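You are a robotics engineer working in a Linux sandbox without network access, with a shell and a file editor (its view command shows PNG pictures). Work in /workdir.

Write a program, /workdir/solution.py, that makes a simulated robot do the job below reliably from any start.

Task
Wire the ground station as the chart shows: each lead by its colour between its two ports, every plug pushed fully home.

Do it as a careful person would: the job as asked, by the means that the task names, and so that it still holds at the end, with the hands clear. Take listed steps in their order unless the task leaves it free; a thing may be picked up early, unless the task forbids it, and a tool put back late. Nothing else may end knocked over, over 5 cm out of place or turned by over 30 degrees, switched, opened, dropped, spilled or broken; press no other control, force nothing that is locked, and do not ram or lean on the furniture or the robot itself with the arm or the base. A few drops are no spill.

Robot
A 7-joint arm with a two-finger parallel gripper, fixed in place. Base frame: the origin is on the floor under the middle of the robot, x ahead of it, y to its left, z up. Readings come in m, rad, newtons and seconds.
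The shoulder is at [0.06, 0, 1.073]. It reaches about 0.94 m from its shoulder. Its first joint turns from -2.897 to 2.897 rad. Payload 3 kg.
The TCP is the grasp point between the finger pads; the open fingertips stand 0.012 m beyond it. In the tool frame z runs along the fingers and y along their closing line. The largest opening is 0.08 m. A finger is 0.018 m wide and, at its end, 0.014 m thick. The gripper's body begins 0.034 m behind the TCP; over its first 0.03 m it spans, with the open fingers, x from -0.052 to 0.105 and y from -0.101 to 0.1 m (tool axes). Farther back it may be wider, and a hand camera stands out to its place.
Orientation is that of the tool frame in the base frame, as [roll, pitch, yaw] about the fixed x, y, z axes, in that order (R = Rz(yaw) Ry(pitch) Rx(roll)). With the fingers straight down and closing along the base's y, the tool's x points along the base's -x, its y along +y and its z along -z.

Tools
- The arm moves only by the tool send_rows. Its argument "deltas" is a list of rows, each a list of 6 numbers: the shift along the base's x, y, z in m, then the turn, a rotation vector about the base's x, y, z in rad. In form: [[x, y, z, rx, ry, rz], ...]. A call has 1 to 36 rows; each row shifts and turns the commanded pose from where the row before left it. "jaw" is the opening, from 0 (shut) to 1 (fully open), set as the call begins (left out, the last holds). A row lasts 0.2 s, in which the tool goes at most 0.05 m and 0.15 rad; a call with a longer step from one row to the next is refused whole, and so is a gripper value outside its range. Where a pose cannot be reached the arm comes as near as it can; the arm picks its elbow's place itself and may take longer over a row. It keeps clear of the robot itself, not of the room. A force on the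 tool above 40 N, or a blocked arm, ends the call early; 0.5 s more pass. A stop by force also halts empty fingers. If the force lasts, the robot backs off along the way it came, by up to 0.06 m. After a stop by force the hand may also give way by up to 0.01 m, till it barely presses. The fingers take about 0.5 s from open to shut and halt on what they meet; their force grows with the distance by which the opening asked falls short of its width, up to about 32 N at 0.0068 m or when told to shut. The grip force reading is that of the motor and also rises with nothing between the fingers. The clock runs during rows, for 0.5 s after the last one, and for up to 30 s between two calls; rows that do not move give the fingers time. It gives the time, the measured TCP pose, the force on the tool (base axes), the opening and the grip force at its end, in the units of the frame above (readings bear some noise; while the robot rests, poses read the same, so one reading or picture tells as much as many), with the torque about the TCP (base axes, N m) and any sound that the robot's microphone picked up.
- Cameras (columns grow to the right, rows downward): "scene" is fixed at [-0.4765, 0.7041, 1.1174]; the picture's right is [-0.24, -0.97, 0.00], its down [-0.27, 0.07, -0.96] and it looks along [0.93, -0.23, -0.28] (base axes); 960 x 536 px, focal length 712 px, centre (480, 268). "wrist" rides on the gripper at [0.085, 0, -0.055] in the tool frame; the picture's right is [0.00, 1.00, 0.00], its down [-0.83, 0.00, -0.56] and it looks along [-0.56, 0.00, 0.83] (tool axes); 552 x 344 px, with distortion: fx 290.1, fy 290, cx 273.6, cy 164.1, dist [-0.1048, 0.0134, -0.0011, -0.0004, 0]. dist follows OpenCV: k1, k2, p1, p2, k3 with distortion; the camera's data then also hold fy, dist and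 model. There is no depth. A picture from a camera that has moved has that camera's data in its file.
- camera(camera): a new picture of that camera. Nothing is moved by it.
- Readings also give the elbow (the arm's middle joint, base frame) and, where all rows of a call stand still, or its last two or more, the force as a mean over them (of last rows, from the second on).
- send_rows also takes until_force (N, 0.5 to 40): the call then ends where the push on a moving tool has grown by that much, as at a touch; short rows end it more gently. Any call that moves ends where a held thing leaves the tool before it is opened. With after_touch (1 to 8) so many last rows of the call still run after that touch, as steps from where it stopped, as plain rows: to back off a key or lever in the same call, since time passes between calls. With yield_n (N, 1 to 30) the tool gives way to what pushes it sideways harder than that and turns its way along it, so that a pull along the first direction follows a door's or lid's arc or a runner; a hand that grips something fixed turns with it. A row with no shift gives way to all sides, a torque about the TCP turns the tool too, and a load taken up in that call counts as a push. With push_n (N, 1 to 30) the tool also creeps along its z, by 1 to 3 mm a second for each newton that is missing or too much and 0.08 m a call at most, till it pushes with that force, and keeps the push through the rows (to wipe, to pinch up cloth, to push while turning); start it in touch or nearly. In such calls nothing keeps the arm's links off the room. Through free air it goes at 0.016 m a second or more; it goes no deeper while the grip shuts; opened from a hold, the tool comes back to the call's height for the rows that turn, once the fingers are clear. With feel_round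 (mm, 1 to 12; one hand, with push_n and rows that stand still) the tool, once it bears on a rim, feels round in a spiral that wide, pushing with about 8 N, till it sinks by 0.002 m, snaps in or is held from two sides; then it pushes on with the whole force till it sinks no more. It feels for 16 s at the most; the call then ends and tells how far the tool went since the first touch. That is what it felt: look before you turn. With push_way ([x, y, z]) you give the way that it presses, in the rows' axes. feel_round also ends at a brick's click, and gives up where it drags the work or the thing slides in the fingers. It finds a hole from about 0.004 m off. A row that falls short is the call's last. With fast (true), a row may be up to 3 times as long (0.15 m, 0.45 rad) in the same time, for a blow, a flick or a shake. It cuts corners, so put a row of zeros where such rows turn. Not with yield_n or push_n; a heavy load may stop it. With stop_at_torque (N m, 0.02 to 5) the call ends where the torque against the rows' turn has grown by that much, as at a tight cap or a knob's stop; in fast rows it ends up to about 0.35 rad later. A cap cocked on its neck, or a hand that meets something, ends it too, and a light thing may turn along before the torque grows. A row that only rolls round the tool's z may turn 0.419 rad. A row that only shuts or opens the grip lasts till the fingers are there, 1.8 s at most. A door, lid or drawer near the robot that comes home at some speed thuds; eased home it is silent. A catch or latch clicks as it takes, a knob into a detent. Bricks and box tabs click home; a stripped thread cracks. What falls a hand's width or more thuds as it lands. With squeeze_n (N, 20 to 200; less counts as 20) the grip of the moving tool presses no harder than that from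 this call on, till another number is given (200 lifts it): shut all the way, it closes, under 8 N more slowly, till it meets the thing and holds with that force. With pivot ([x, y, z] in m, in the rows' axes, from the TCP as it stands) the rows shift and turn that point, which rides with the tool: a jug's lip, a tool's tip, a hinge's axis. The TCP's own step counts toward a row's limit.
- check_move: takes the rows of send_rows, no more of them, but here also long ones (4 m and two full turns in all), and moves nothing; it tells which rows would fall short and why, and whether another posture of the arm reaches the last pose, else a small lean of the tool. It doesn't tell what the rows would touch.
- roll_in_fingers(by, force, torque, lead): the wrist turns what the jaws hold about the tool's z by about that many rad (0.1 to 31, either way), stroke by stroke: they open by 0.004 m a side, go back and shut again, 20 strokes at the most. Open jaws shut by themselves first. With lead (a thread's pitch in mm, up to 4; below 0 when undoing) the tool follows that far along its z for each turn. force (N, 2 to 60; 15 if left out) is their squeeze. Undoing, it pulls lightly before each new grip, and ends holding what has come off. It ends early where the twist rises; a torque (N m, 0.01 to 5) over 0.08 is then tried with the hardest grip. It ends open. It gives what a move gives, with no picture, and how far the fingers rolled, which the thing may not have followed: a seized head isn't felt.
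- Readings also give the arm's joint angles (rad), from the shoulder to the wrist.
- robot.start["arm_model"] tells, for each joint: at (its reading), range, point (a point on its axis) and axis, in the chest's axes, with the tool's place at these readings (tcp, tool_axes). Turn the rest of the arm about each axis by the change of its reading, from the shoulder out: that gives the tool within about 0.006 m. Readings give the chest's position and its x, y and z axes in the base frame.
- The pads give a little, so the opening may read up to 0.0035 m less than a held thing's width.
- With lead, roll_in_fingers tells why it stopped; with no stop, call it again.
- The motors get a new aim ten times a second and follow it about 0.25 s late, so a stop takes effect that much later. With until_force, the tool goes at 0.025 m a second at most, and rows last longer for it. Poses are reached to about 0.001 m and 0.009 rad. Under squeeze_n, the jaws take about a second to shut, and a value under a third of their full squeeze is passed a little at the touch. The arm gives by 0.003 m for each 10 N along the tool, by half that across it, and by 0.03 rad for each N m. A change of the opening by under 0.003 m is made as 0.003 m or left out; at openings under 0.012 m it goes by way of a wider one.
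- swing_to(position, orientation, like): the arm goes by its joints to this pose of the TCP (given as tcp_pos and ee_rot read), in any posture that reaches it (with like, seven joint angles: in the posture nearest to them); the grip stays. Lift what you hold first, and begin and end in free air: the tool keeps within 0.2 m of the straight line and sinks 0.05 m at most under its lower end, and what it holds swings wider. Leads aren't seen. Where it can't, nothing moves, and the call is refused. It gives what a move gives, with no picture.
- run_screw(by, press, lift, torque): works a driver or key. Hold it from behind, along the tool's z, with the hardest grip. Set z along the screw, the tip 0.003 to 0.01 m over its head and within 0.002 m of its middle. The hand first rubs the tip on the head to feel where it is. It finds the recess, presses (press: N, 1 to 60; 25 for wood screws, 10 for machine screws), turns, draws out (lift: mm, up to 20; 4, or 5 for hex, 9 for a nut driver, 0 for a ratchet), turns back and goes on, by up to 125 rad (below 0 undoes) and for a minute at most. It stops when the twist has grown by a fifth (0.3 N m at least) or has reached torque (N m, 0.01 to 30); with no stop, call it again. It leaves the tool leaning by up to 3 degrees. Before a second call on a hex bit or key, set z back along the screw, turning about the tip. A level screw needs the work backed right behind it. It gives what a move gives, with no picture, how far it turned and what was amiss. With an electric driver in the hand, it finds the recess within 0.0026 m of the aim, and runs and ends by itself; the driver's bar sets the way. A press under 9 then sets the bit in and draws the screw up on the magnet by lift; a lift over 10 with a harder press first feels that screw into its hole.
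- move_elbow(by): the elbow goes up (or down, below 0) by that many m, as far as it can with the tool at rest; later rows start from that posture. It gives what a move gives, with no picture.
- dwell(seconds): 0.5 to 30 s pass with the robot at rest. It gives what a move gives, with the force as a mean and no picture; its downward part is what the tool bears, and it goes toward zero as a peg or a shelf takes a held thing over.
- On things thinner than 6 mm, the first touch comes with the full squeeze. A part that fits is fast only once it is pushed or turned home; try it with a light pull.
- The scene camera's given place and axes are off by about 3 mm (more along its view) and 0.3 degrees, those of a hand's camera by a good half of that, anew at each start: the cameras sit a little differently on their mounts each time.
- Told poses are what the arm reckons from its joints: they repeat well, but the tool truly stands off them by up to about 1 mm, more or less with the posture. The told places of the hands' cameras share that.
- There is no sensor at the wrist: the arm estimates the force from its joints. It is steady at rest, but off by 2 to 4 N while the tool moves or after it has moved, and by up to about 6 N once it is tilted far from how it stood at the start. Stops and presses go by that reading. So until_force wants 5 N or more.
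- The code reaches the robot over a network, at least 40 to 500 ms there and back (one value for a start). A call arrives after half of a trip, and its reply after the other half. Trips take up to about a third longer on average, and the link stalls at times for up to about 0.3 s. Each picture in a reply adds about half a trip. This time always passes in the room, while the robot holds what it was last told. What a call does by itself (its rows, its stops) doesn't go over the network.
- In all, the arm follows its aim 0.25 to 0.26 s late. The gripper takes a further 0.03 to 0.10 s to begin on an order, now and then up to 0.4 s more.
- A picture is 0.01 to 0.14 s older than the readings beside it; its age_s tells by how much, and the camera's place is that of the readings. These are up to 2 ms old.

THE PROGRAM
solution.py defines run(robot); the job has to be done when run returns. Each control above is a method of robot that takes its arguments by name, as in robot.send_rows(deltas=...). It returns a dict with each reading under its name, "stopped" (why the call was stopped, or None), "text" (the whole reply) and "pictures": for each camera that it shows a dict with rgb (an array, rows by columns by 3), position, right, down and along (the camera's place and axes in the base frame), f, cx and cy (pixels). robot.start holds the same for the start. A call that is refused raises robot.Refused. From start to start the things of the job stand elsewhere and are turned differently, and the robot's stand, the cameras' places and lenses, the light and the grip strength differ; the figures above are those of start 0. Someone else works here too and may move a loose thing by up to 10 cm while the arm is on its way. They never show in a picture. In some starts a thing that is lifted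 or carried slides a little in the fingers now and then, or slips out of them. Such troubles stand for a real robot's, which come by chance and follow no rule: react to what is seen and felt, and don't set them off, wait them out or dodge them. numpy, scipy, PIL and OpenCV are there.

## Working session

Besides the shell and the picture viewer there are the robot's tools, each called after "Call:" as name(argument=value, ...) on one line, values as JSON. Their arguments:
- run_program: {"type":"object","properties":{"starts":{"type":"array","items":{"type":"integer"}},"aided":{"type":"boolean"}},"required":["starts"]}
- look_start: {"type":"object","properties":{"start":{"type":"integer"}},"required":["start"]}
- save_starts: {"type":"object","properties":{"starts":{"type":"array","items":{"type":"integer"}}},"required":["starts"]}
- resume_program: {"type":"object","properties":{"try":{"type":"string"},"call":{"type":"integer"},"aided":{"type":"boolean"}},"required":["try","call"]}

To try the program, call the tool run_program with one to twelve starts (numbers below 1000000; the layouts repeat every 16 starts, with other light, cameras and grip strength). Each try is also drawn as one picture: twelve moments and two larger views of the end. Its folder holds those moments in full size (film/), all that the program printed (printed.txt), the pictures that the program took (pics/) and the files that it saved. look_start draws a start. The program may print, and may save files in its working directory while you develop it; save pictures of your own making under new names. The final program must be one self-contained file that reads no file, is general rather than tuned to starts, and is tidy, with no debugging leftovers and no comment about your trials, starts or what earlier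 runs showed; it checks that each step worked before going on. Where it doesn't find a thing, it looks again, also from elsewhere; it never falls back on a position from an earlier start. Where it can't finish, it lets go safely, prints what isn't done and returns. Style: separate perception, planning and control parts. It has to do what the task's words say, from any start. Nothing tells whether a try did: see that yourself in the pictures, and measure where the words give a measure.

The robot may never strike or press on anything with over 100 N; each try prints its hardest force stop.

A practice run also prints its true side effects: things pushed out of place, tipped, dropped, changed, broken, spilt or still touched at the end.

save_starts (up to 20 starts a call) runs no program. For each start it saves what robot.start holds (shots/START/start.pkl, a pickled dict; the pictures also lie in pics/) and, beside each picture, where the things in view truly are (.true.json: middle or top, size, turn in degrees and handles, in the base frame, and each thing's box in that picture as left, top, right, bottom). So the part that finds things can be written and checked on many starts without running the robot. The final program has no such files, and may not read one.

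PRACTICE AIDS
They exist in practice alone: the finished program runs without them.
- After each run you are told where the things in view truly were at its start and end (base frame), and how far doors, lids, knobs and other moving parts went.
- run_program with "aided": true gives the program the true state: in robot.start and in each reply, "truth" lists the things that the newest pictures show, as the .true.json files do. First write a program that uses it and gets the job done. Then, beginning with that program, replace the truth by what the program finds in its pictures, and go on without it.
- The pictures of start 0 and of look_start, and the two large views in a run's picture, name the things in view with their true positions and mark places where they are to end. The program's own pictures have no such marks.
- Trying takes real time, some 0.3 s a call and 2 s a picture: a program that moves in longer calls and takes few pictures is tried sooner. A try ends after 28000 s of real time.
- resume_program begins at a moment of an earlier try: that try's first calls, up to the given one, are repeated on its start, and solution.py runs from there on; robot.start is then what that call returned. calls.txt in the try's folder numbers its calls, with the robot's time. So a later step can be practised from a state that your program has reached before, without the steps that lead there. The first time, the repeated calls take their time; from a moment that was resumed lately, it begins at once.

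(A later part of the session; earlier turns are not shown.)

```bash
cd /workdir; cat src/g_job.py
```

```text
# ======================================================================================
# Control: the job
# ======================================================================================

class GiveUp(Exception):
    """The job can't go on; the text says why."""


# Places for the hand: right, out and up from the first port's foot; turn from the row's heading; tilt.
CLEAR_PLACE = (ROW_LENGTH / 2, 0.22, 0.35, 0.0, -0.1)
ROW_VIEWS = ((0.276, 0.2, 0.25, 0.0, 0.35), (0.276, 0.16, 0.3, 0.0, 0.2), (0.25, 0.24, 0.32, 0.0, 0.3))
CALIBRATION_VIEWS = (
    (0.10, 0.11, 0.13, 0.6, 0.3), (0.024, 0.08, 0.09, 0.0, 0.2), (0.12, 0.08, 0.16, -0.5, -0.1),
    (0.182, 0.08, 0.09, 0.0, 0.2), (0.358, 0.08, 0.09, 0.0, 0.2), (0.43, 0.08, 0.16, 0.6, -0.1),
    (0.528, 0.08, 0.09, 0.0, 0.2), (0.42, 0.11, 0.13, -0.45, 0.3))
CHART_VIEWS = ((0.24, 0.07, 0.42, 0.0, 0.55), (0.2, 0.05, 0.38, 0.0, 0.6), (0.28, 0.12, 0.45, 0.0, 0.55),
               (0.24, 0.09, 0.33, 0.0, 0.7))
SURVEY_VIEWS = tuple((right, 0.185, 0.22, 0.0, -0.3) for right in (-0.09, 0.115, 0.32, 0.525))
SEARCH_VIEWS = ((-0.2, 0.27, 0.24, 0.3, -0.3), (-0.05, 0.14, 0.2, 0.0, -0.35), (0.1, 0.27, 0.24, 0.0, -0.4),
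                (0.15, 0.09, 0.18, 0.0, -0.4), (0.33, 0.09, 0.18, 0.0, -0.4), (0.38, 0.27, 0.24, 0.0, -0.4),
                (0.56, 0.14, 0.22, 0.0, -0.35))
SNAG_FORCE = 7
LEAST_GRIP = 0.0105         # a smaller opening shows that no plug is in the fingers
RELEASE_OPENING = 0.04      # wide enough for a plug that its cord turns not to wedge between the fingers
MOST_STEPS = 36


def row_pose(row, right, out, up, yaw, tilt):
    return Pose(row.at(right, out, up), row.yaw + yaw, tilt)


class Job:
    def __init__(self, robot):
        self.arm = Arm(robot)
        self.row = None
        self.station = None
        self.planner = None

    @property
    def room(self):
        return self.planner.room

    def sight(self):
        return Sight(self.arm.look(), self.station, [self.planner.seated_plug(n) for n in self.planner.seated])

    def height_of(self, pose):
        return pose.position[2] - self.row.origin[2]

    def at_height(self, pose, height):
        return pose.shifted((height - self.height_of(pose)) * UP)

    def go_over(self, pose, height=0.16, jaw=1):
        """Takes the empty hand to a pose at no less than the height; a posture that bars the way is mended."""
        arm = self.arm
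        for attempt in range(2):
            raised = [self.at_height(p, height) for p in (arm.aim, pose) if self.height_of(p) < height]
            if self.height_of(arm.aim) < height:
                arm.move(raised.pop(0))
            if attempt or arm.elbow_astray:
                arm.move(row_pose(self.row, *CLEAR_PLACE))
                arm.swing(row_pose(self.row, *CLEAR_PLACE))
            if arm.move(*raised, pose, step=0.05, jaw=jaw):
                return True
        return False

    def go_to_view(self, place, height=0.16):
        return self.go_over(drawn_within_reach(row_pose(self.row, *place)), height)

    # ----- looking

    def sight_row(self):
        """The row of devices, roughly: from the fixed camera, or else from the hand's as the arm turns about."""
        arm = self.arm
        row = find_row(View.of(arm.robot.start["pictures"]["scene"]))
        for bearing in (0.0, 0.7, 1.4, -0.7, -1.4):
            if row:
                break
            arm.move(Pose(SHOULDER + 0.4 * heading(bearing), bearing, 0.3), jaw=1)
            row = find_row(arm.look())
        if not row:
            raise GiveUp("the devices were not found")
        return row

    def measure_station(self):
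        arm, self.row = self.arm, self.sight_row()
        for place in ROW_VIEWS:
            self.go_to_view(place)
            views = [arm.raw_look()]
            row = find_row(views[0])
            if not row:
                continue
            station = place_devices(views[0], row)
            self.row = station.row
            for close_place in CALIBRATION_VIEWS:
                self.go_to_view(close_place, 0.08)
                views.append(arm.raw_look())
            for reach in (0.012, 0.003):
                station, arm.mount, counts = adjust(views, station, arm.mount, reach)
            LOG('station',(arm.mount*1e3).round(1),round(station.bench_z,4),counts); STATE.update(mount=arm.mount,stands=[(s.origin,s.yaw) for s in station.stands])  #DBG
            if min(counts) >= 2:
                self.station, self.row = station, station.row
                return
        raise GiveUp("the ports could not be measured")

    def read_wiring(self):
        for place in CHART_VIEWS:
            self.go_to_view(place)
            wiring = read_chart(self.arm.look(), self.station)
            LOG('chart',wiring)  #DBG
            if wiring:
                self.planner = Planner(self.station, wiring)
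                return
        raise GiveUp("the chart could not be read")

    def survey(self, places):
        """The bench from these places, and the loose plugs on it; ports seen empty count as free again."""
        planner, sights = self.planner, []
        for place in places[::-1] if self.row.local(self.arm.aim.position)[0] > ROW_LENGTH / 2 else places:
            self.go_to_view(place)
            sights.append(self.sight())
        bench = BenchMap(sights, self.station)
        emptied = {n for n in planner.seated if bench.shows_empty(self.station.ports[n], planner.wiring[n])}
        planner.seated -= emptied
        loose = [plug for colour in COLOURS for plug in bench.find_plugs(colour, len(planner.free_ports(colour)))]
        LOG('== map',len(MAPS),10-len(planner.seated),' '.join(p.colour[0]+SHOW(self.station,p) for p in loose)); MAPS.append(bench); emptied and LOG('NOTE emptied',emptied)  #DBG
        return bench, loose

    def look_closer(self, bench, step):
        """Goes over the step's plug and plans its grasp anew; None if the plug isn't as it seemed."""
        if not self.go_over(step.grasp.pose.shifted(0.07 * UP), jaw=0.6):
            return None
        if step.plug.seat:
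            return step
        sight = self.sight()
        plug = fit_lying_plug([sight] + bench.sights_of(step.plug.centre)[:2], step.plug, self.station.bench_z)
        plug = fit_plug([sight], plug)
        LOG(' closer',SHOW(self.station,plug),((plug.centre-step.plug.centre)*1e3).round(1),VERSUS(plug.colour,plug.centre,plug.axes))  #DBG
        if plug.match < 0.55:
            return None
        port = None if step.port is None else self.station.ports[step.port]
        grasp = plan_grasp(self.room, plug, bench.clutter_round(plug), port, max(step.grasp.cost, GRASP_LIMIT) + 1)
        return grasp and replace(step, plug=plug, grasp=grasp)

    def inspect_seats(self):
        """How far each plug that stands out of its port does so, by the port's number."""
        ports, proud = self.station.ports, {}
        for stand, kind in zip(self.station.stands, DEVICE_TYPES):
            self.go_to_view((kind.middle, 0.045, 0.13, 0.0, -0.35))
            sight = self.sight()
            for number in self.planner.seated:
                if abs(stand.local(ports[number].centre)[0]) < kind.width / 2:
                    by, match = stand_out(sight, self.planner.seated_plug(number))
                    LOG('insp',f'{number}:{by*1e3:.1f}/{match*100:.0f}')  #DBG
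                    if by > 0.002:
                        proud[number] = by
        return proud

    # ----- handling a plug

    def take(self, grasp):
        """Shuts the fingers at the grasp; says whether they hold a plug alone. If not they are open again."""
        arm, above = self.arm, grasp.pose.shifted(0.035 * UP)
        LOG(' grasp',round(grasp.cost,2),np.round([grasp.pose.yaw-self.station.row.yaw,grasp.pose.tilt,grasp.pose.roll],2),round(self.height_of(grasp.pose),4))  #DBG
        if not (arm.move(above, step=0.012, jaw=grasp.opening / FULL_OPENING) and arm.settle(above, 0.001)):
            return False
        if arm.touch_down(0.035) > 0.005:
            return False
        arm.set_opening(0)
        if LEAST_GRIP < arm.opening < (0.017 if grasp.cost < 1 else 0.0142):
            return True
        arm.set_opening(max(grasp.opening, arm.opening + 0.006))
        return False

    def carry(self, *poses):
        """Moves with a plug in the fingers; stops short and says so if its cord catches or it slips out."""
        arm = self.arm
        for pose in poses:
            free = arm.force
            for attempt in itertools.count():
                arrived = arm.move(pose, until_force=SNAG_FORCE)
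                if arm.opening < LEAST_GRIP:
                    return False
                if arrived:
                    break
                if np.linalg.norm(arm.force - free) > SNAG_FORCE - 1.5 or attempt == 4:
                    return False
            if self.height_of(pose) > 0.2: LOG('  high',(self.row.local(pose.position)*1e3).round(),round(pose.tilt,2)); STATE.get('peek') and arm.robot.camera(camera='scene')  #DBG
        return True

    def in_lane(self, pose):
        """The pose moved to the height and the lane in which plugs are carried."""
        outward = -max(CARRY_LANE - self.row.local(pose.position)[1], 0) * self.row.ahead
        return self.at_height(pose, CARRY_HEIGHT).shifted(outward)

    def lift(self):
        return self.carry(self.arm.aim.shifted(0.012 * UP), self.in_lane(self.arm.aim))

    def put_down(self, bench, step):
        """Lays the held plug in the step's berth, drawing it backward at the last so that it lies straight.

        Next to a loose mate it is first raised, which gathers the cord in from where it trails.
        """
        arm, mate = self.arm, step.mate
        rest = plan_rest(self.room, bench, step, arm.aim.position)
        route = plan_route(bench, step, rest.position)[1]
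        LOG('NOTE rest',(self.station.row.local(rest.position)[:2]*1e3).round(),'HOIST' if route else '')  #DBG
        over = self.at_height(rest, CARRY_HEIGHT).shifted(0.02 * self.row.ahead)
        slack = 0 if route or not mate or mate.seat else TAUT_SPAN - 0.1 - np.linalg.norm(mate.centre - rest.position)
        gather = [self.at_height(over, slack), over] if slack > 2 * CARRY_HEIGHT else []
        if not self.carry(*route, over, *gather, rest.shifted(0.012 * UP)) and arm.opening > LEAST_GRIP:
            self.carry(self.at_height(replace(rest, position=arm.aim.position), self.height_of(rest) + 0.012))
        if arm.opening > LEAST_GRIP:
            arm.touch_down(0.011)
        arm.set_opening(RELEASE_OPENING)

    def bring_before(self, home, port, route):
        """Carries the plug along the route till its pin stands just before the port."""
        ahead = heading(port.yaw)
        lane = self.at_height(Pose(home.position - 0.1 * ahead, home.yaw, TRAVEL_TILT), CARRY_HEIGHT)
        ready = home.shifted(-(port.pin + 0.005) * ahead)
        return (self.carry(*route, lane, ready.shifted(0.012 * UP - 0.02 * ahead), ready)
                and self.arm.settle(ready, 0.0004, ahead))

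    def push_home(self, home, port):
        """Pushes the held plug into the port; says whether it snapped home there."""
        arm, ahead = self.arm, heading(port.yaw)

        def gap():
            LOG('  at',(Stand(home.position,port.yaw).local(arm.pose.position)*1e3).round(1),(arm.force@Stand(home.position,port.yaw).axes).round(1),np.round(arm.reading.get('mean force',0),1))  #DBG
            return (home.position - arm.pose.position) @ ahead

        def snapped():
            return arm.sounds.rfind("snap") > arm.sounds.rfind("pop")

        arm.sounds = ""
        arm.move(arm.aim.shifted((gap() + 0.001) * ahead), until_force=7)
        gap()  #DBG
        arm.press(ahead, 20, rows=8)
        if gap() > port.pin - 0.003 and not snapped():
            arm.relax()
            arm.press(ahead, 20, feel_round=4)
        for _ in range(2):
            if gap() < port.pin - 0.002 and not snapped():
                arm.relax()
                arm.move(home.shifted(0.5 * (arm.pose.position - home.position) - 0.5 * gap() * ahead))
                arm.press(ahead, 30, rows=10)
        gap()  #DBG
        arm.relax()
        LOG(' done',snapped(),arm.sounds,round(gap(),4))  #DBG
        return snapped() and gap() < 0.008

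    def draw_back(self, port):
        self.arm.move(self.arm.aim.shifted(-(port.pin + 0.01) * heading(port.yaw)), step=0.008)

    def let_go_in(self, port):
        self.arm.set_opening(GRIP_OPENING)
        self.arm.move(self.arm.aim.shifted(0.04 * UP - 0.01 * heading(port.yaw)), step=0.02)

    def plug_in(self, bench, step):
        """Puts the plug just taken in the step's port and lets go; if it won't go in, it is laid down nearby."""
        arm, port = self.arm, self.station.ports[step.port]
        home = seat_pose(self.room, Hold.taken(step.plug, arm.pose), port)
        route = plan_route(bench, step, port.centre)[1]
        LOG(' hold',HOLD(Hold.taken(step.plug, arm.pose),arm.pose)); route and LOG('NOTE HOIST',(self.row.local(route[2].position)[:2]*1e3).round())  #DBG
        if step.plug.seat:
            self.draw_back(port)
        if self.lift() and home and self.bring_before(home, port, route):
            if self.push_home(home, port):
                self.planner.note_seated(step.port)
                self.let_go_in(port)
                return
            self.draw_back(port)
        LOG(' REFUSED',arm.opening)  #DBG
        if arm.opening > LEAST_GRIP:
            self.carry(self.in_lane(arm.aim))
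            self.put_down(bench, replace(step, mate=step.mate and step.mate.seat and step.mate, mate_to=None))

    def carry_out(self, bench, planned):
        """Does one step. Whatever comes of it, the hand is empty afterward."""
        planner = self.planner
        planner.tries[planned.plug.colour] += 1
        step = self.look_closer(bench, planned)
        if not (step and self.take(step.grasp)):
            planner.misses.append(planned.plug.centre)
            LOG(' MISS')  #DBG
        elif step.port is None:
            self.lift()
            self.put_down(bench, step)
        else:
            planner.seated.discard(step.port)
            self.plug_in(bench, step)

    def press_again(self, number, standing_out):
        """Takes a plug that stands out of its port where it is, and pushes it home."""
        port = self.station.ports[number]
        home = grasp_in_port(self.planner.room_without(number), self.planner.wiring[number], port)
        if home:
            grasp = replace(home, pose=home.pose.shifted(-standing_out * heading(port.yaw)))
            if self.go_over(grasp.pose.shifted(0.06 * UP), jaw=0.4) and self.take(grasp):
                self.push_home(home.pose, port)
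                self.let_go_in(port)

    # ----- the whole job

    def find_step(self):
        """The bench and the next step, or None when every port has its plug.

        With no good step in sight it looks again from elsewhere, and only then takes a way round.
        """
        planner = self.planner
        for places in (SURVEY_VIEWS, SEARCH_VIEWS):
            bench, loose = self.survey(places)
            if not planner.open_leads():
                return bench, None
            step = planner.next_step(bench, loose)
            if step:
                return bench, step
        step = planner.way_round(bench, loose)
        LOG('NOTE way round')  #DBG
        if not step:
            raise GiveUp("no plug that is still loose can be taken")
        return bench, step

    def wire(self):
        pressed = set()
        for _ in range(MOST_STEPS):
            bench, step = self.find_step()
            if step:
                LOG(' choices',[(step.plug.colour,int(1e3*self.station.row.local(step.plug.centre)[0]),step.port,0,round(float(step.grasp.cost),1))])  #DBG
                self.carry_out(bench, step)
                pressed.clear()
                continue
            proud = {number: by for number, by in self.inspect_seats().items() if number not in pressed}
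            if not proud:
                return
            for number, by in proud.items():
                self.press_again(number, by)
                pressed.add(number)
        raise GiveUp("too many steps came to nothing")

    def withdraw(self):
        """Lets go of anything still held, low over the bench, and takes the hand clear."""
        arm = self.arm
        if self.row:
            if arm.reading["grasp_force"] > 5 and LEAST_GRIP < arm.opening < GRIP_OPENING - 0.003:
                arm.touch_down(self.height_of(arm.aim) - FINGER_TIP - 0.003)
                arm.set_opening(RELEASE_OPENING)
            self.go_to_view(CLEAR_PLACE)

    def undone(self):
        if not self.planner:
            return "no lead is plugged in"
        return "; ".join(f"no {colour} plug in {port.name}" for number, (colour, port) in enumerate(
            zip(self.planner.wiring, self.station.ports)) if number not in self.planner.seated) or "a plug stands out"


def run(robot):
    job = Job(robot)
    STATE['job'] = job  #DBG
    try:
        job.measure_station()
        job.read_wiring()
        job.wire()
        print("All five leads are wired as the chart shows.")
    except (GiveUp, robot.Refused) as trouble:
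        print(f"Not finished, as {trouble}: {job.undone()}.")
    with contextlib.suppress(robot.Refused):
        job.withdraw()
```

```bash
cd /workdir; cat src/e_plan.py
```

```text
# ======================================================================================
# Planning
# ======================================================================================

SHOULDER = np.array([0.06, 0.0, 1.073])
WRIST_REACH = 0.710         # shoulder to wrist with the elbow all but straight
FINGER_TIP, FINGER_HALF_WIDTH, FINGER_THICKNESS = 0.012, 0.009, 0.014
GRIP_OPENING = 0.023
GRASP_LIMIT = 3.5           # a grasp that costs more is too likely to catch something else
USUAL_TILT = 0.2
CARRY_HEIGHT, CARRY_LANE = 0.07, 0.11    # a held plug travels this high and at least this far from the row
HOIST_HEIGHT = 0.49         # held this high by one plug, a lead hangs clear of the bench and the other cords
LANDING_HEIGHT = 0.40       # held this high, its other plug has come down on the bench
HOIST_TILT, TRAVEL_TILT = 0.5, -0.15
CORD_TRAIL = 0.04           # the cord leaves a held plug this far behind the TCP
TAUT_SPAN = 0.38            # from there to the lead's other plug, when that begins to be drawn along
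REST_AREA = ((-0.25, 0.10, 0), (ROW_LENGTH + 0.02, 0.23, 0))     # where plugs may be laid, in the row's frame
LANDING_AREA = ((-0.20, 0.14, 0), (ROW_LENGTH, 0.24, 0))         # where a hoisted lead's other plug may come to lie
IN_THE_WAY = 0.04           # a loose plug this near a lead's ports, along the row, would end up under its cord
BERTH = 0.055               # the width of bench that a plug set aside takes

HAND_POINTS = np.vstack([
    lattice((-0.024, -0.102, 0.035), (0.024, 0.102, 0.035), 0.008),     # the body's underside
    lattice((-0.032, -0.102, 0.060), (0.032, 0.102, 0.100), 0.020),     # the body
    lattice((0.030, -0.018, 0.039), (0.053, 0.018, 0.090), 0.012),      # the box on its front
    lattice((-0.106, -0.018, 0.034), (-0.040, 0.018, 0.090), 0.012),    # the camera
    lattice((-0.055, -0.055, 0.120), (0.055, 0.055, 0.240), 0.030)])    # the wrist


def finger_points(opening):
    tip = lattice((-FINGER_HALF_WIDTH, 0, -FINGER_TIP), (FINGER_HALF_WIDTH, FINGER_THICKNESS, 0.008), 0.007)
    root = lattice((-0.010, 0.012, 0.022), (0.010, 0.030, 0.022), 0.007)
    finger = np.vstack([tip, root]) + (0, opening / 2, 0)
    return np.vstack([finger, finger * (1, -1, 1)])


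def bearing_of(point):
    return float(np.arctan2(point[1], point[0] - SHOULDER[0]))


def within_reach(pose):
    """Whether the arm reaches the pose, with the wrist's last joint short of its stops."""
    up = pose.axes[:, 2]
    to_shoulder = SHOULDER - pose.position - 0.207 * up
    rise = to_shoulder @ up
    return (np.hypot(np.linalg.norm(to_shoulder - rise * up) - 0.088, rise) < WRIST_REACH
            and -1.7 < pose.yaw - bearing_of(pose.position) < 3.3)


def drawn_within_reach(view):
    """A pose to look from, drawn toward the robot and tipped away from it as far as the reach asks."""
    for _ in range(15):
        if not within_reach(view):
            view = replace(view.shifted(-0.01 * heading(bearing_of(view.position))), tilt=view.tilt + 0.04)
    return view


class Room:
    """What the hand has to keep off: the devices with screen and aerials, the chart, and the plugs that are in."""

    def __init__(self, station, seated):
        self.station, self.row = station, station.row
        self.boxes, numbers = [], itertools.count()
        for kind, stand in zip(DEVICE_TYPES, station.stands):
            boxes = [((-kind.width / 2, -kind.depth, -0.1), (kind.width / 2, 0, CASE_HEIGHT))]
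            boxes += {"monitor": [((-0.066, -0.075, 0), (0.066, -0.034, 0.150))],
                      "receiver": [((-0.066, -0.072, 0), (0.066, -0.044, 0.152))],
                      "hub": [((-0.25, -0.40, 0), (0.35, -0.120, 0.360))]}.get(kind.name, [])
            boxes += [((offset - 0.007, 0, PORT_HEIGHT - 0.007), (offset + 0.007, 0.039, PORT_HEIGHT + 0.007))
                      for _, offset, _ in kind.ports if next(numbers) in seated]
            self.boxes.append((stand, np.array(boxes)))

    def clearance(self, points):
        gaps = []
        for stand, boxes in self.boxes:
            local = stand.local(points)[:, None]
            beyond = np.maximum(np.maximum(boxes[:, 0] - local, local - boxes[:, 1]), 0)
            gaps.append(np.sqrt((beyond ** 2).sum(2).min()))
        return min(gaps)

    def admits(self, pose, opening, margin=0.003):
        body = pose.position + HAND_POINTS @ pose.axes.T
        fingers = pose.position + finger_points(opening) @ pose.axes.T
        return (within_reach(pose) and body[:, 2].min() > self.station.bench_z + 0.014
                and self.clearance(np.vstack([body, fingers])) > margin)

    def admits_descent(self, pose, opening):
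        return all(self.admits(pose.shifted(rise * UP), opening) for rise in (0, 0.03, 0.06))


def tip_drop(pose, opening):
    """How far below the TCP the lowest corner of the fingertips lies."""
    half = opening / 2 + FINGER_THICKNESS
    return -(box_corners((-FINGER_HALF_WIDTH, -half, -FINGER_TIP), (FINGER_HALF_WIDTH, half, 0)) @ pose.axes[2]).min()


def wrist_yaws(yaw, row):
    """The heading as the wrist can reach it, going round one way or the other."""
    turned = row.yaw + wrap(yaw - row.yaw)
    return turned, turned + 2 * np.pi


def seat_pose(room, hold, port):
    """The pose in which the held plug is home in the port; None if the hand can't be there."""
    for roll in (0.0, 0.12, -0.12, 0.24, -0.24):
        pose = Pose(np.zeros(3), wrist_yaws(port.yaw, room.row)[0], -hold.pitch, roll)
        pose = pose.shifted(Plug.seated(hold.colour, port).centre - pose.axes @ hold.offset)
        if room.admits(pose, GRIP_OPENING, 0.0015):
            return pose
    return None


@dataclass(frozen=True)
class Grasp:
    pose: Pose
    opening: float
    cost: float = 0.0


def finger_tracks(pose, inner, opening, z):
    """Points at height z that the fingertips come down on or sweep over as they shut to inner."""
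    side = lattice((-0.011, inner, 0), (0.011, opening / 2 + FINGER_THICKNESS, 0), 0.002)
    flat = replace(pose, tilt=0.0, roll=0.0)
    tips = pose.position - FINGER_TIP * pose.axes[:, 2]
    return np.append(tips[:2], z) + np.vstack([side, side * (1, -1, 1)]) @ flat.axes.T


def lowered_to(pose, opening, floor):
    """The pose with the fingertips just at the floor's height, still astride the line that it was on."""
    rise = floor + tip_drop(pose, opening) - pose.position[2]
    return pose.shifted(rise * (UP + np.tan(pose.roll) * np.cross(heading(pose.yaw), UP)))


def plan_grasp(room, plug, clutter, port, limit):
    """The best grasp on a plug's grip: one that can go on into the port or, without a port, any that moves it."""
    bench_z, options = room.station.bench_z, []
    along = np.arange(-0.03, 0.026, 0.002)
    covered = clutter(np.array([plug.along(x) + 0.006 * UP for x in along]))
    tilts = (USUAL_TILT, 0.15, 0.28, 0.36) if port else (USUAL_TILT, 0.32, 0.05, -0.15, -0.35)
    for flip, skew, tilt, roll, back, rise in itertools.product(
            (0,) if port else (0, np.pi), (0, 0.15, -0.15, 0.3, -0.3), tilts, (0, 0.12, -0.12),
            (0.002, 0.0, 0.005, 0.008) if port else (0.002, 0.008, -0.004, -0.009), (0.0015, 0.005)):
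        cost = (3 * abs(skew) + 2 * abs(tilt - USUAL_TILT) + 5 * abs(roll) + 60 * abs(back - 0.002)
                + 100 * (rise - 0.0015) + 0.3 * flip + covered @ np.where(abs(along + back) < 0.0105, 1.5, 0.25))
        options.append((cost, flip, skew, tilt, roll, back, rise))
    best = None
    for cost, flip, skew, tilt, roll, back, rise in sorted(options):
        if cost >= limit:
            break
        opening = GRIP_OPENING + 0.02 * abs(skew)
        for yaw in wrist_yaws(plug.yaw + flip + skew, room.row):
            pose = Pose(plug.along(-back), yaw, tilt + np.clip(plug.pitch * np.cos(flip), -0.4, 0.15), roll)
            pose = lowered_to(pose, opening, max(bench_z + rise, plug.centre[2] - BODY_WIDTH / 2))
            if not within_reach(pose):
                continue
            in_way = clutter(finger_tracks(pose, 0.008, opening, bench_z + 0.004)).mean()
            total = cost + in_way * (15 if rise > 0.004 else 40)
            if (total < limit and room.admits_descent(pose, opening)
                    and (not port or seat_pose(room, Hold.taken(plug, pose), port))):
                best, limit = Grasp(pose, opening, total), total
    return best


def grasp_in_port(room, colour, port):
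    """The grasp on a plug that is home in the port; None if the hand can't be there."""
    pose = seat_pose(room, Hold(colour, np.array([0.0, 0.0, -0.008]), -USUAL_TILT), port)
    return pose and Grasp(pose, GRIP_OPENING)


@dataclass(frozen=True)
class Step:
    """Take the plug to the port of this number or, with no port, lay it in the berth, a stretch along the row.

    The lead's other plug, its mate, should end near the place mate_to along the row; None leaves it as it is.
    """
    plug: Plug
    mate: Plug
    grasp: Grasp
    port: int = None
    berth: tuple = (-np.inf, np.inf)
    mate_to: float = None


def plan_rest(room, bench, step, near):
    """The pose in which to lay down the step's plug: near a point, on bare bench, in its berth, facing the row."""
    row, plug, pose = room.row, step.plug, step.grasp.pose
    foot = np.append(plug.centre[:2], room.station.bench_z)
    places = lattice(*REST_AREA, 0.01)
    spots = row.at(*places.T)
    costs = (30 * bench.value(cv2.blur(bench.occupied(plug.colour, 0.4), (29, 33)), spots)
             + 4 * np.linalg.norm(spots - near, axis=1) + 6 * abs(places[:, 1] - 0.16)
             + 50 * abs(places[:, 0] - places[:, 0].clip(*step.berth)))
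    if step.mate and step.mate.seat:
        costs += 50 * np.maximum(np.linalg.norm(spots - step.mate.centre, axis=1) + CORD_TRAIL - TAUT_SPAN, 0)
    for spot in spots[costs.argsort()[:400]]:
        if not within_reach(Pose(spot + 0.05 * UP + 0.02 * row.ahead, row.yaw, USUAL_TILT)):
            continue
        for off in (0, 0.5, -0.5, 1, -1):
            for yaw in wrist_yaws(pose.yaw + row.yaw + off - plug.yaw, row):
                rest = replace(pose, position=spot + turn((yaw - pose.yaw) * UP) @ (pose.position - foot), yaw=yaw)
                if room.admits_descent(rest, GRIP_OPENING):
                    return rest
    return pose


def strides(points):
    return np.linalg.norm(np.diff(points, axis=0), axis=1)


def polyline(corners):
    return np.vstack([np.linspace(a, b, int(length / 0.004) + 2)
                      for a, b, length in zip(corners, corners[1:], strides(corners))])


def dragged(point, path):
    """The track of a loose plug whose cord is drawn along the path."""
    track = [point]
    for puller in path:
        way = puller - track[-1]
        track.append(track[-1] + way * max(1 - TAUT_SPAN / np.linalg.norm(way), 0))
    return np.array(track)


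def drag_cost(bench, step, goal):
    """The risk in carrying a plug low to a goal, its loose mate trailing.

    Leads that touch may be wound round each other, a mate drawn over cords catches on them, and one that ends on the
    wrong side leaves a twist in the cord.
    """
    row, occupied = bench.row, bench.occupied(step.plug.colour, 0)
    start, end = row.local(np.array([step.plug.centre, goal]))[:, 0]
    path = polyline([step.plug.centre, row.at(end, CARRY_LANE, 0), goal]) - CORD_TRAIL * row.ahead
    track = dragged(step.mate.centre, path)
    (before, _, _), (after, out, _) = row.local(track[[0, -1]])
    crossings = int((start < before) != (end < after)) + int((end < after) != (end < step.mate_to))
    cost = (0.5 * strides(path).sum() + 6 * bench.touches_others(step.plug.colour) + 1.5 * abs(after - step.mate_to)
            + crossings ** 2 + 200 * strides(track) @ bench.value(cv2.blur(occupied, (7, 7)), track[1:]))
    if strides(track).sum() > 0.01:
        cost += 30 * bench.value(cv2.blur(occupied, (29, 33)), track[-1]) + 20 * max(CARRY_LANE - out, 0)
    return cost


def plan_hoist(bench, step, goal):
    """Lifts the whole lead free, sets the mate down on bare bench and lays the cord out in a bow toward the goal.

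    Returns the cost and the poses to pass through.
    """
    row = bench.row

    def hung_over(right, out, height, tilt=HOIST_TILT):
        return Pose(row.at(right, out - CORD_TRAIL, height), row.yaw, tilt)

    end = row.local(goal)[:2] + (0, CORD_TRAIL)
    places = lattice(*LANDING_AREA, 0.01)
    apart = (places[:, 0] - end[0]) * np.sign(step.mate_to - end[0])
    costs = (2 + 30 * bench.value(cv2.blur(bench.occupied(step.plug.colour, 0), (37, 37)), row.at(*places.T))
             + 1.5 * abs(places[:, 0] - step.mate_to) + 6 * abs(places[:, 1] - 0.18)
             + 3 * (apart < 0) + 100 * abs(abs(apart) - abs(apart).clip(BERTH, 0.29)))
    ways = np.column_stack([0.4 * np.sign(end[0] - places[:, 0]), np.full(len(places), 0.9)])
    landings = places[:, :2] - 0.035 * ways     # the mate tips over the way that its cord is laid
    best = next((k for k in costs.argsort() if within_reach(hung_over(*landings[k], HOIST_HEIGHT))), costs.argmin())
    landing, way, chord = landings[best], ways[best], end - landings[best]
    outward = min((CORD_LENGTH ** 2 - chord @ chord) / (2 * (CORD_LENGTH - chord @ way)), 0.16)
    right, out, _ = row.local((step.mate or step.plug).centre)
    poses = (hung_over(right, max(out, CARRY_LANE + CORD_TRAIL), HOIST_HEIGHT), hung_over(*landing, HOIST_HEIGHT),
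             hung_over(*landing, LANDING_HEIGHT),
             hung_over(*landing + outward * way, LANDING_HEIGHT - outward, 0.1))
    return costs[best], [drawn_within_reach(pose) for pose in poses]


def plan_route(bench, step, goal):
    """The safer way to bring the step's plug toward a goal, as its cost and the poses to pass through."""
    if step.mate_to is None or abs(wrap(step.grasp.pose.yaw - step.plug.yaw)) > np.pi / 2:
        return 0.0, []
    dragging = drag_cost(bench, step, goal) if step.mate else np.inf
    return min((dragging, []), plan_hoist(bench, step, goal), key=lambda route: route[0])


class Planner:
    """Chooses the steps.

    A lead drawn from under another one hooks it, and hooks add up to knots. So the leads are wired one at a time,
    and those that a finished cord would come to lie on are set aside beforehand.
    """

    def __init__(self, station, wiring):
        self.station, self.wiring = station, wiring
        self.pairs = {colour: [n for n, c in enumerate(wiring) if c == colour] for colour in COLOURS}
        self.seated = set()     # the numbers of the ports that have their plug
        self.tries = Counter()  # steps spent on each colour since one of its plugs last went in
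        self.misses = []        # places where a grasp came to nothing

    @property
    def room(self):
        return Room(self.station, self.seated)

    def room_without(self, number):
        return Room(self.station, self.seated - {number})

    def seated_plug(self, number):
        return Plug.seated(self.wiring[number], self.station.ports[number])

    def note_seated(self, number):
        self.seated.add(number)
        self.tries[self.wiring[number]] = 0

    def free_ports(self, colour):
        return [n for n in self.pairs[colour] if n not in self.seated]

    def other_port(self, number):
        return sum(self.pairs[self.wiring[number]]) - number

    def open_leads(self):
        return sorted((c for c in COLOURS if self.free_ports(c)), key=lambda c: sum(self.pairs[c]))

    def along_row(self, thing):
        return self.station.row.local(thing.centre)[0]

    def stretch(self, colours, plugs=()):
        """The part of the row that these leads' ports and these plugs take up."""
        places = [self.along_row(t) for t in [self.station.ports[n] for c in colours for n in self.pairs[c]] + [*plugs]]
        return min(places), max(places)

    def mate_of(self, plug, loose):
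        mates = [self.seated_plug(n) for n in self.pairs[plug.colour] if n in self.seated]
        return next(iter(mates + [p for p in loose if p.colour == plug.colour and p is not plug]), None)

    def grasp(self, bench, plug, limit, port=None):
        """The best grasp within a limit that shrinks for a plug that was missed before or isn't seen clearly."""
        misses = sum(np.linalg.norm((plug.centre - miss)[:2]) < 0.012 for miss in self.misses)
        return plan_grasp(self.room, plug, bench.clutter_round(plug), port,
                          limit - 2 * misses - 4 * max(0.75 - plug.match, 0))

    def berths(self, loose, leads):
        """The plugs that lie where earlier leads will run, each with its berth; those that go farthest come first."""
        berths, filled = [], {-1: 0, 1: 0}
        for k in range(len(leads) - 1, 0, -1):
            left, right = self.stretch(leads[:k])
            plugs = [p for p in loose if p.colour == leads[k]]
            rightward = right + IN_THE_WAY + 2 * BERTH < REST_AREA[1][0] and all(
                self.along_row(p) > (left + right) / 2 for p in plugs)
            side, end = (1, right) if rightward else (-1, left)
            for plug in sorted(plugs, key=lambda p: side * self.along_row(p)):
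                margin = IN_THE_WAY + BERTH * filled[side]
                if side * (self.along_row(plug) - end) < margin - 0.012 * filled[side]:
                    berths.append((plug, end + side * (margin + 0.02), side))
                    filled[side] += 1
        return berths[::-1]

    def clearing_step(self, bench, loose, leads):
        berths = self.berths(loose, leads)
        for plug, edge, side in berths:
            grasp = self.tries[plug.colour] < 4 and self.grasp(bench, plug, GRASP_LIMIT)
            if grasp:
                mate = self.mate_of(plug, loose)
                return Step(plug, mate, grasp, berth=tuple(sorted((edge, side * np.inf))),
                            mate_to=next((place for other, place, _ in berths if other is mate), None))
        return None

    def wiring_step(self, bench, loose, colour, limit):
        """Takes a plug of the lead to a port, or first to a place where it can be taken properly."""
        ports, choices = self.station.ports, []
        for plug in (p for p in loose if p.colour == colour):
            mate = self.mate_of(plug, loose)
            for number in self.free_ports(colour):
                grasp = self.grasp(bench, plug, limit, ports[number])
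                if grasp:
                    mate_to = None if mate and mate.seat else self.along_row(ports[self.other_port(number)])
                    step = Step(plug, mate, grasp, number, mate_to=mate_to)
                    choices.append((grasp.cost + plan_route(bench, step, ports[number].centre)[0], step))
        for plug in (p for p in loose if p.colour == colour and not choices):
            grasp = self.grasp(bench, plug, limit)
            if grasp:
                return Step(plug, self.mate_of(plug, loose), grasp)
        return min(choices, key=lambda choice: choice[0])[1] if choices else None

    def fresh_start(self, colour):
        """Takes a half-wired lead by its seated plug, to hoist it free, lay it anew and plug it in again."""
        for number in self.seated.intersection(self.pairs[colour]):
            grasp = grasp_in_port(self.room_without(number), colour, self.station.ports[number])
            return grasp and Step(self.seated_plug(number), None, grasp, number,
                                  mate_to=self.along_row(self.station.ports[self.other_port(number)]))
        return None

    def leads_in_turn(self, loose):
        """The open leads: a half-wired one first, then those that bury or pass the fewest loose plugs."""
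        def rank(colour):
            own = [p for p in loose if p.colour == colour]
            others = np.array([self.along_row(p) for p in loose if p.colour != colour])
            buried, passed = (((left - IN_THE_WAY / 2 < others) & (others < right + IN_THE_WAY / 2)).sum()
                              for left, right in (self.stretch([colour]), self.stretch([colour], own)))
            return len(self.free_ports(colour)), buried, passed

        return sorted(self.open_leads(), key=rank)

    def next_step(self, bench, loose):
        """The next step for the lead whose turn it is; None if there is no good one."""
        colour = self.leads_in_turn(loose)[0]
        if len(self.free_ports(colour)) == 1:
            return self.wiring_step(bench, loose, colour, GRASP_LIMIT) if self.tries[colour] < 3 else None
        return self.clearing_step(bench, loose, self.open_leads()) or self.wiring_step(bench, loose, colour, GRASP_LIMIT)

    def way_round(self, bench, loose):
        """A step for when there is no good one: a fresh start, another lead or, at the last, a poorer grasp."""
        leads = self.leads_in_turn(loose)
        steps = itertools.chain(map(self.fresh_start, leads),
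                                (self.wiring_step(bench, loose, colour, limit * GRASP_LIMIT)
                                 for limit in (1, 2, 4) for colour in leads))
        return next(filter(None, steps), None)
```

```bash
cd /workdir; cat src/f_arm.py
```

```text
# ======================================================================================
# Control: the arm
# ======================================================================================

STILL = np.zeros(6)
FULL_OPENING = 0.08
GIVE = 0.00015      # metres per newton across the tool


class Arm:
    """The robot's controls, with the commanded pose kept track of and the wrist camera's mount applied."""

    def __init__(self, robot):
        self.robot = robot
        self.reading = robot.start
        self.aim = Pose.of(self.reading, 0.0)
        self.mount = np.zeros(6)
        self.sounds = ""

    @property
    def pose(self):
        return Pose.of(self.reading, self.aim.yaw)

    @property
    def opening(self):
        return self.reading["gripper_width"]

    @property
    def force(self):
        return np.array(self.reading["contact_force"])

    def send(self, rows, end, **options):
        """Sends rows that lead to the pose end; says whether they all ran.

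        Stops and presses shift the commanded pose, so the aim is then taken anew from the readings.
        """
        self.reading = self.robot.send_rows(deltas=[[float(v) for v in row] for row in rows], **options)
        self.sounds += str(self.reading.get("heard") or "")
        self.aim = end
        cut_short = bool(self.reading["stopped"]) or "out of reach" in self.reading["text"]
        if cut_short or "push_n" in options or not self.is_at(end):
            self.aim = self.pose
        LOG(' send',len(rows),{k:round(v,2) for k,v in options.items() if k!='push_way'},'t',self.reading['time_s'],'err',((self.pose.position-end.position)*1e3).round(1),round(self.pose.angle_to(end),3),'F',self.force.round(1),'w',self.opening,self.reading.get('heard') or '',(self.reading['stopped'] or '')[:150],'q',np.round(self.reading['joint angles'],1),self.reading.get('out of reach, approached as far as the arm can') and 'SHORT '+self.reading.get('out of reach, approached as far as the arm can') or '')  #DBG
        return not cut_short

    @property
    def elbow_astray(self):
        return abs(self.reading["joint angles"][2]) > 1.0

    def swing(self, pose):
        """Goes to the pose by the joints, into the posture with the elbow upright."""
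        bearing = bearing_of(pose.position)
        angles = Rotation.from_matrix(pose.axes @ TOOL_TO_LEVEL).as_euler("xyz")
        self.reading = self.robot.swing_to(position=pose.position.tolist(), orientation=angles.tolist(),
                                           like=[bearing, -0.3, 0.0, 2.4, 0.0, 1.1, bearing - pose.yaw])
        self.aim = Pose.of(self.reading, pose.yaw)
        LOG('NOTE swing',np.round(self.reading['joint angles'],1),self.reading['stopped'])  #DBG

    def is_at(self, pose):
        return np.linalg.norm(self.pose.position - pose.position) < 0.004 and self.pose.angle_to(pose) < 0.035

    def move(self, *poses, step=0.04, **options):
        """Goes through the poses in straight lines; says whether it got there without a stop."""
        path = [self.aim]
        for pose in poses:
            last = path[-1]
            count = int(np.ceil(max(np.linalg.norm(pose.position - last.position) / step, last.angle_to(pose) / 0.14, 1)))
            path += [last.toward(pose, (k + 1) / count) for k in range(count)]
        rows = [np.append(b.position - a.position, Rotation.from_matrix(b.axes @ a.axes.T).as_rotvec())
                for a, b in zip(path, path[1:])]
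        for k in range(0, len(rows), 36):
            if not self.send(rows[k:k + 36], path[min(k + 36, len(rows))], **options):
                return False
        return True

    def settle(self, pose, tolerance, free_way=np.zeros(3)):
        """Takes out what the arm falls short of a pose by, but not along free_way; says whether it is there."""
        for _ in range(4):
            error = pose.position - self.pose.position
            error -= (error @ free_way) * free_way
            if np.linalg.norm(error) < tolerance and self.is_at(pose):
                break
            if not self.move(replace(pose, position=self.aim.position + 0.8 * error) if self.is_at(pose) else pose):
                break
        return self.is_at(pose)

    def touch_down(self, by, force=7):
        """Goes down by so much or till it bears on something; returns how far short it stayed."""
        goal = self.aim.shifted(-by * UP)
        for _ in range(3):
            before = self.force[2]
            if self.move(goal, until_force=force) or self.force[2] - before > 3:
                break
        return self.pose.position[2] - goal.position[2]

    def relax(self):
        """Backs off by as much as the arm is sprung."""
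        self.move(self.aim.shifted(GIVE * self.force))
        self.aim = self.pose

    def set_opening(self, opening):
        self.send([STILL], self.aim, jaw=opening / FULL_OPENING)

    def press(self, way, force, rows=3, **options):
        """Creeps along a way till the tool pushes with the force."""
        self.send([STILL] * rows, self.aim, push_n=force, push_way=[float(v) for v in way], **options)

    def raw_look(self):
        reply = self.robot.camera(camera="wrist")
        TRUTH[:] = reply.get('truth') or []; PICS.append(dict(reply['pictures']['wrist'],rgb=None,hand=(astuple(self.pose),self.opening))); LOG('  pic',len(PICS)-1)  #DBG
        return View.of(reply["pictures"]["wrist"], (self.pose, self.opening))

    def look(self):
        return self.raw_look().corrected(self.mount)
```

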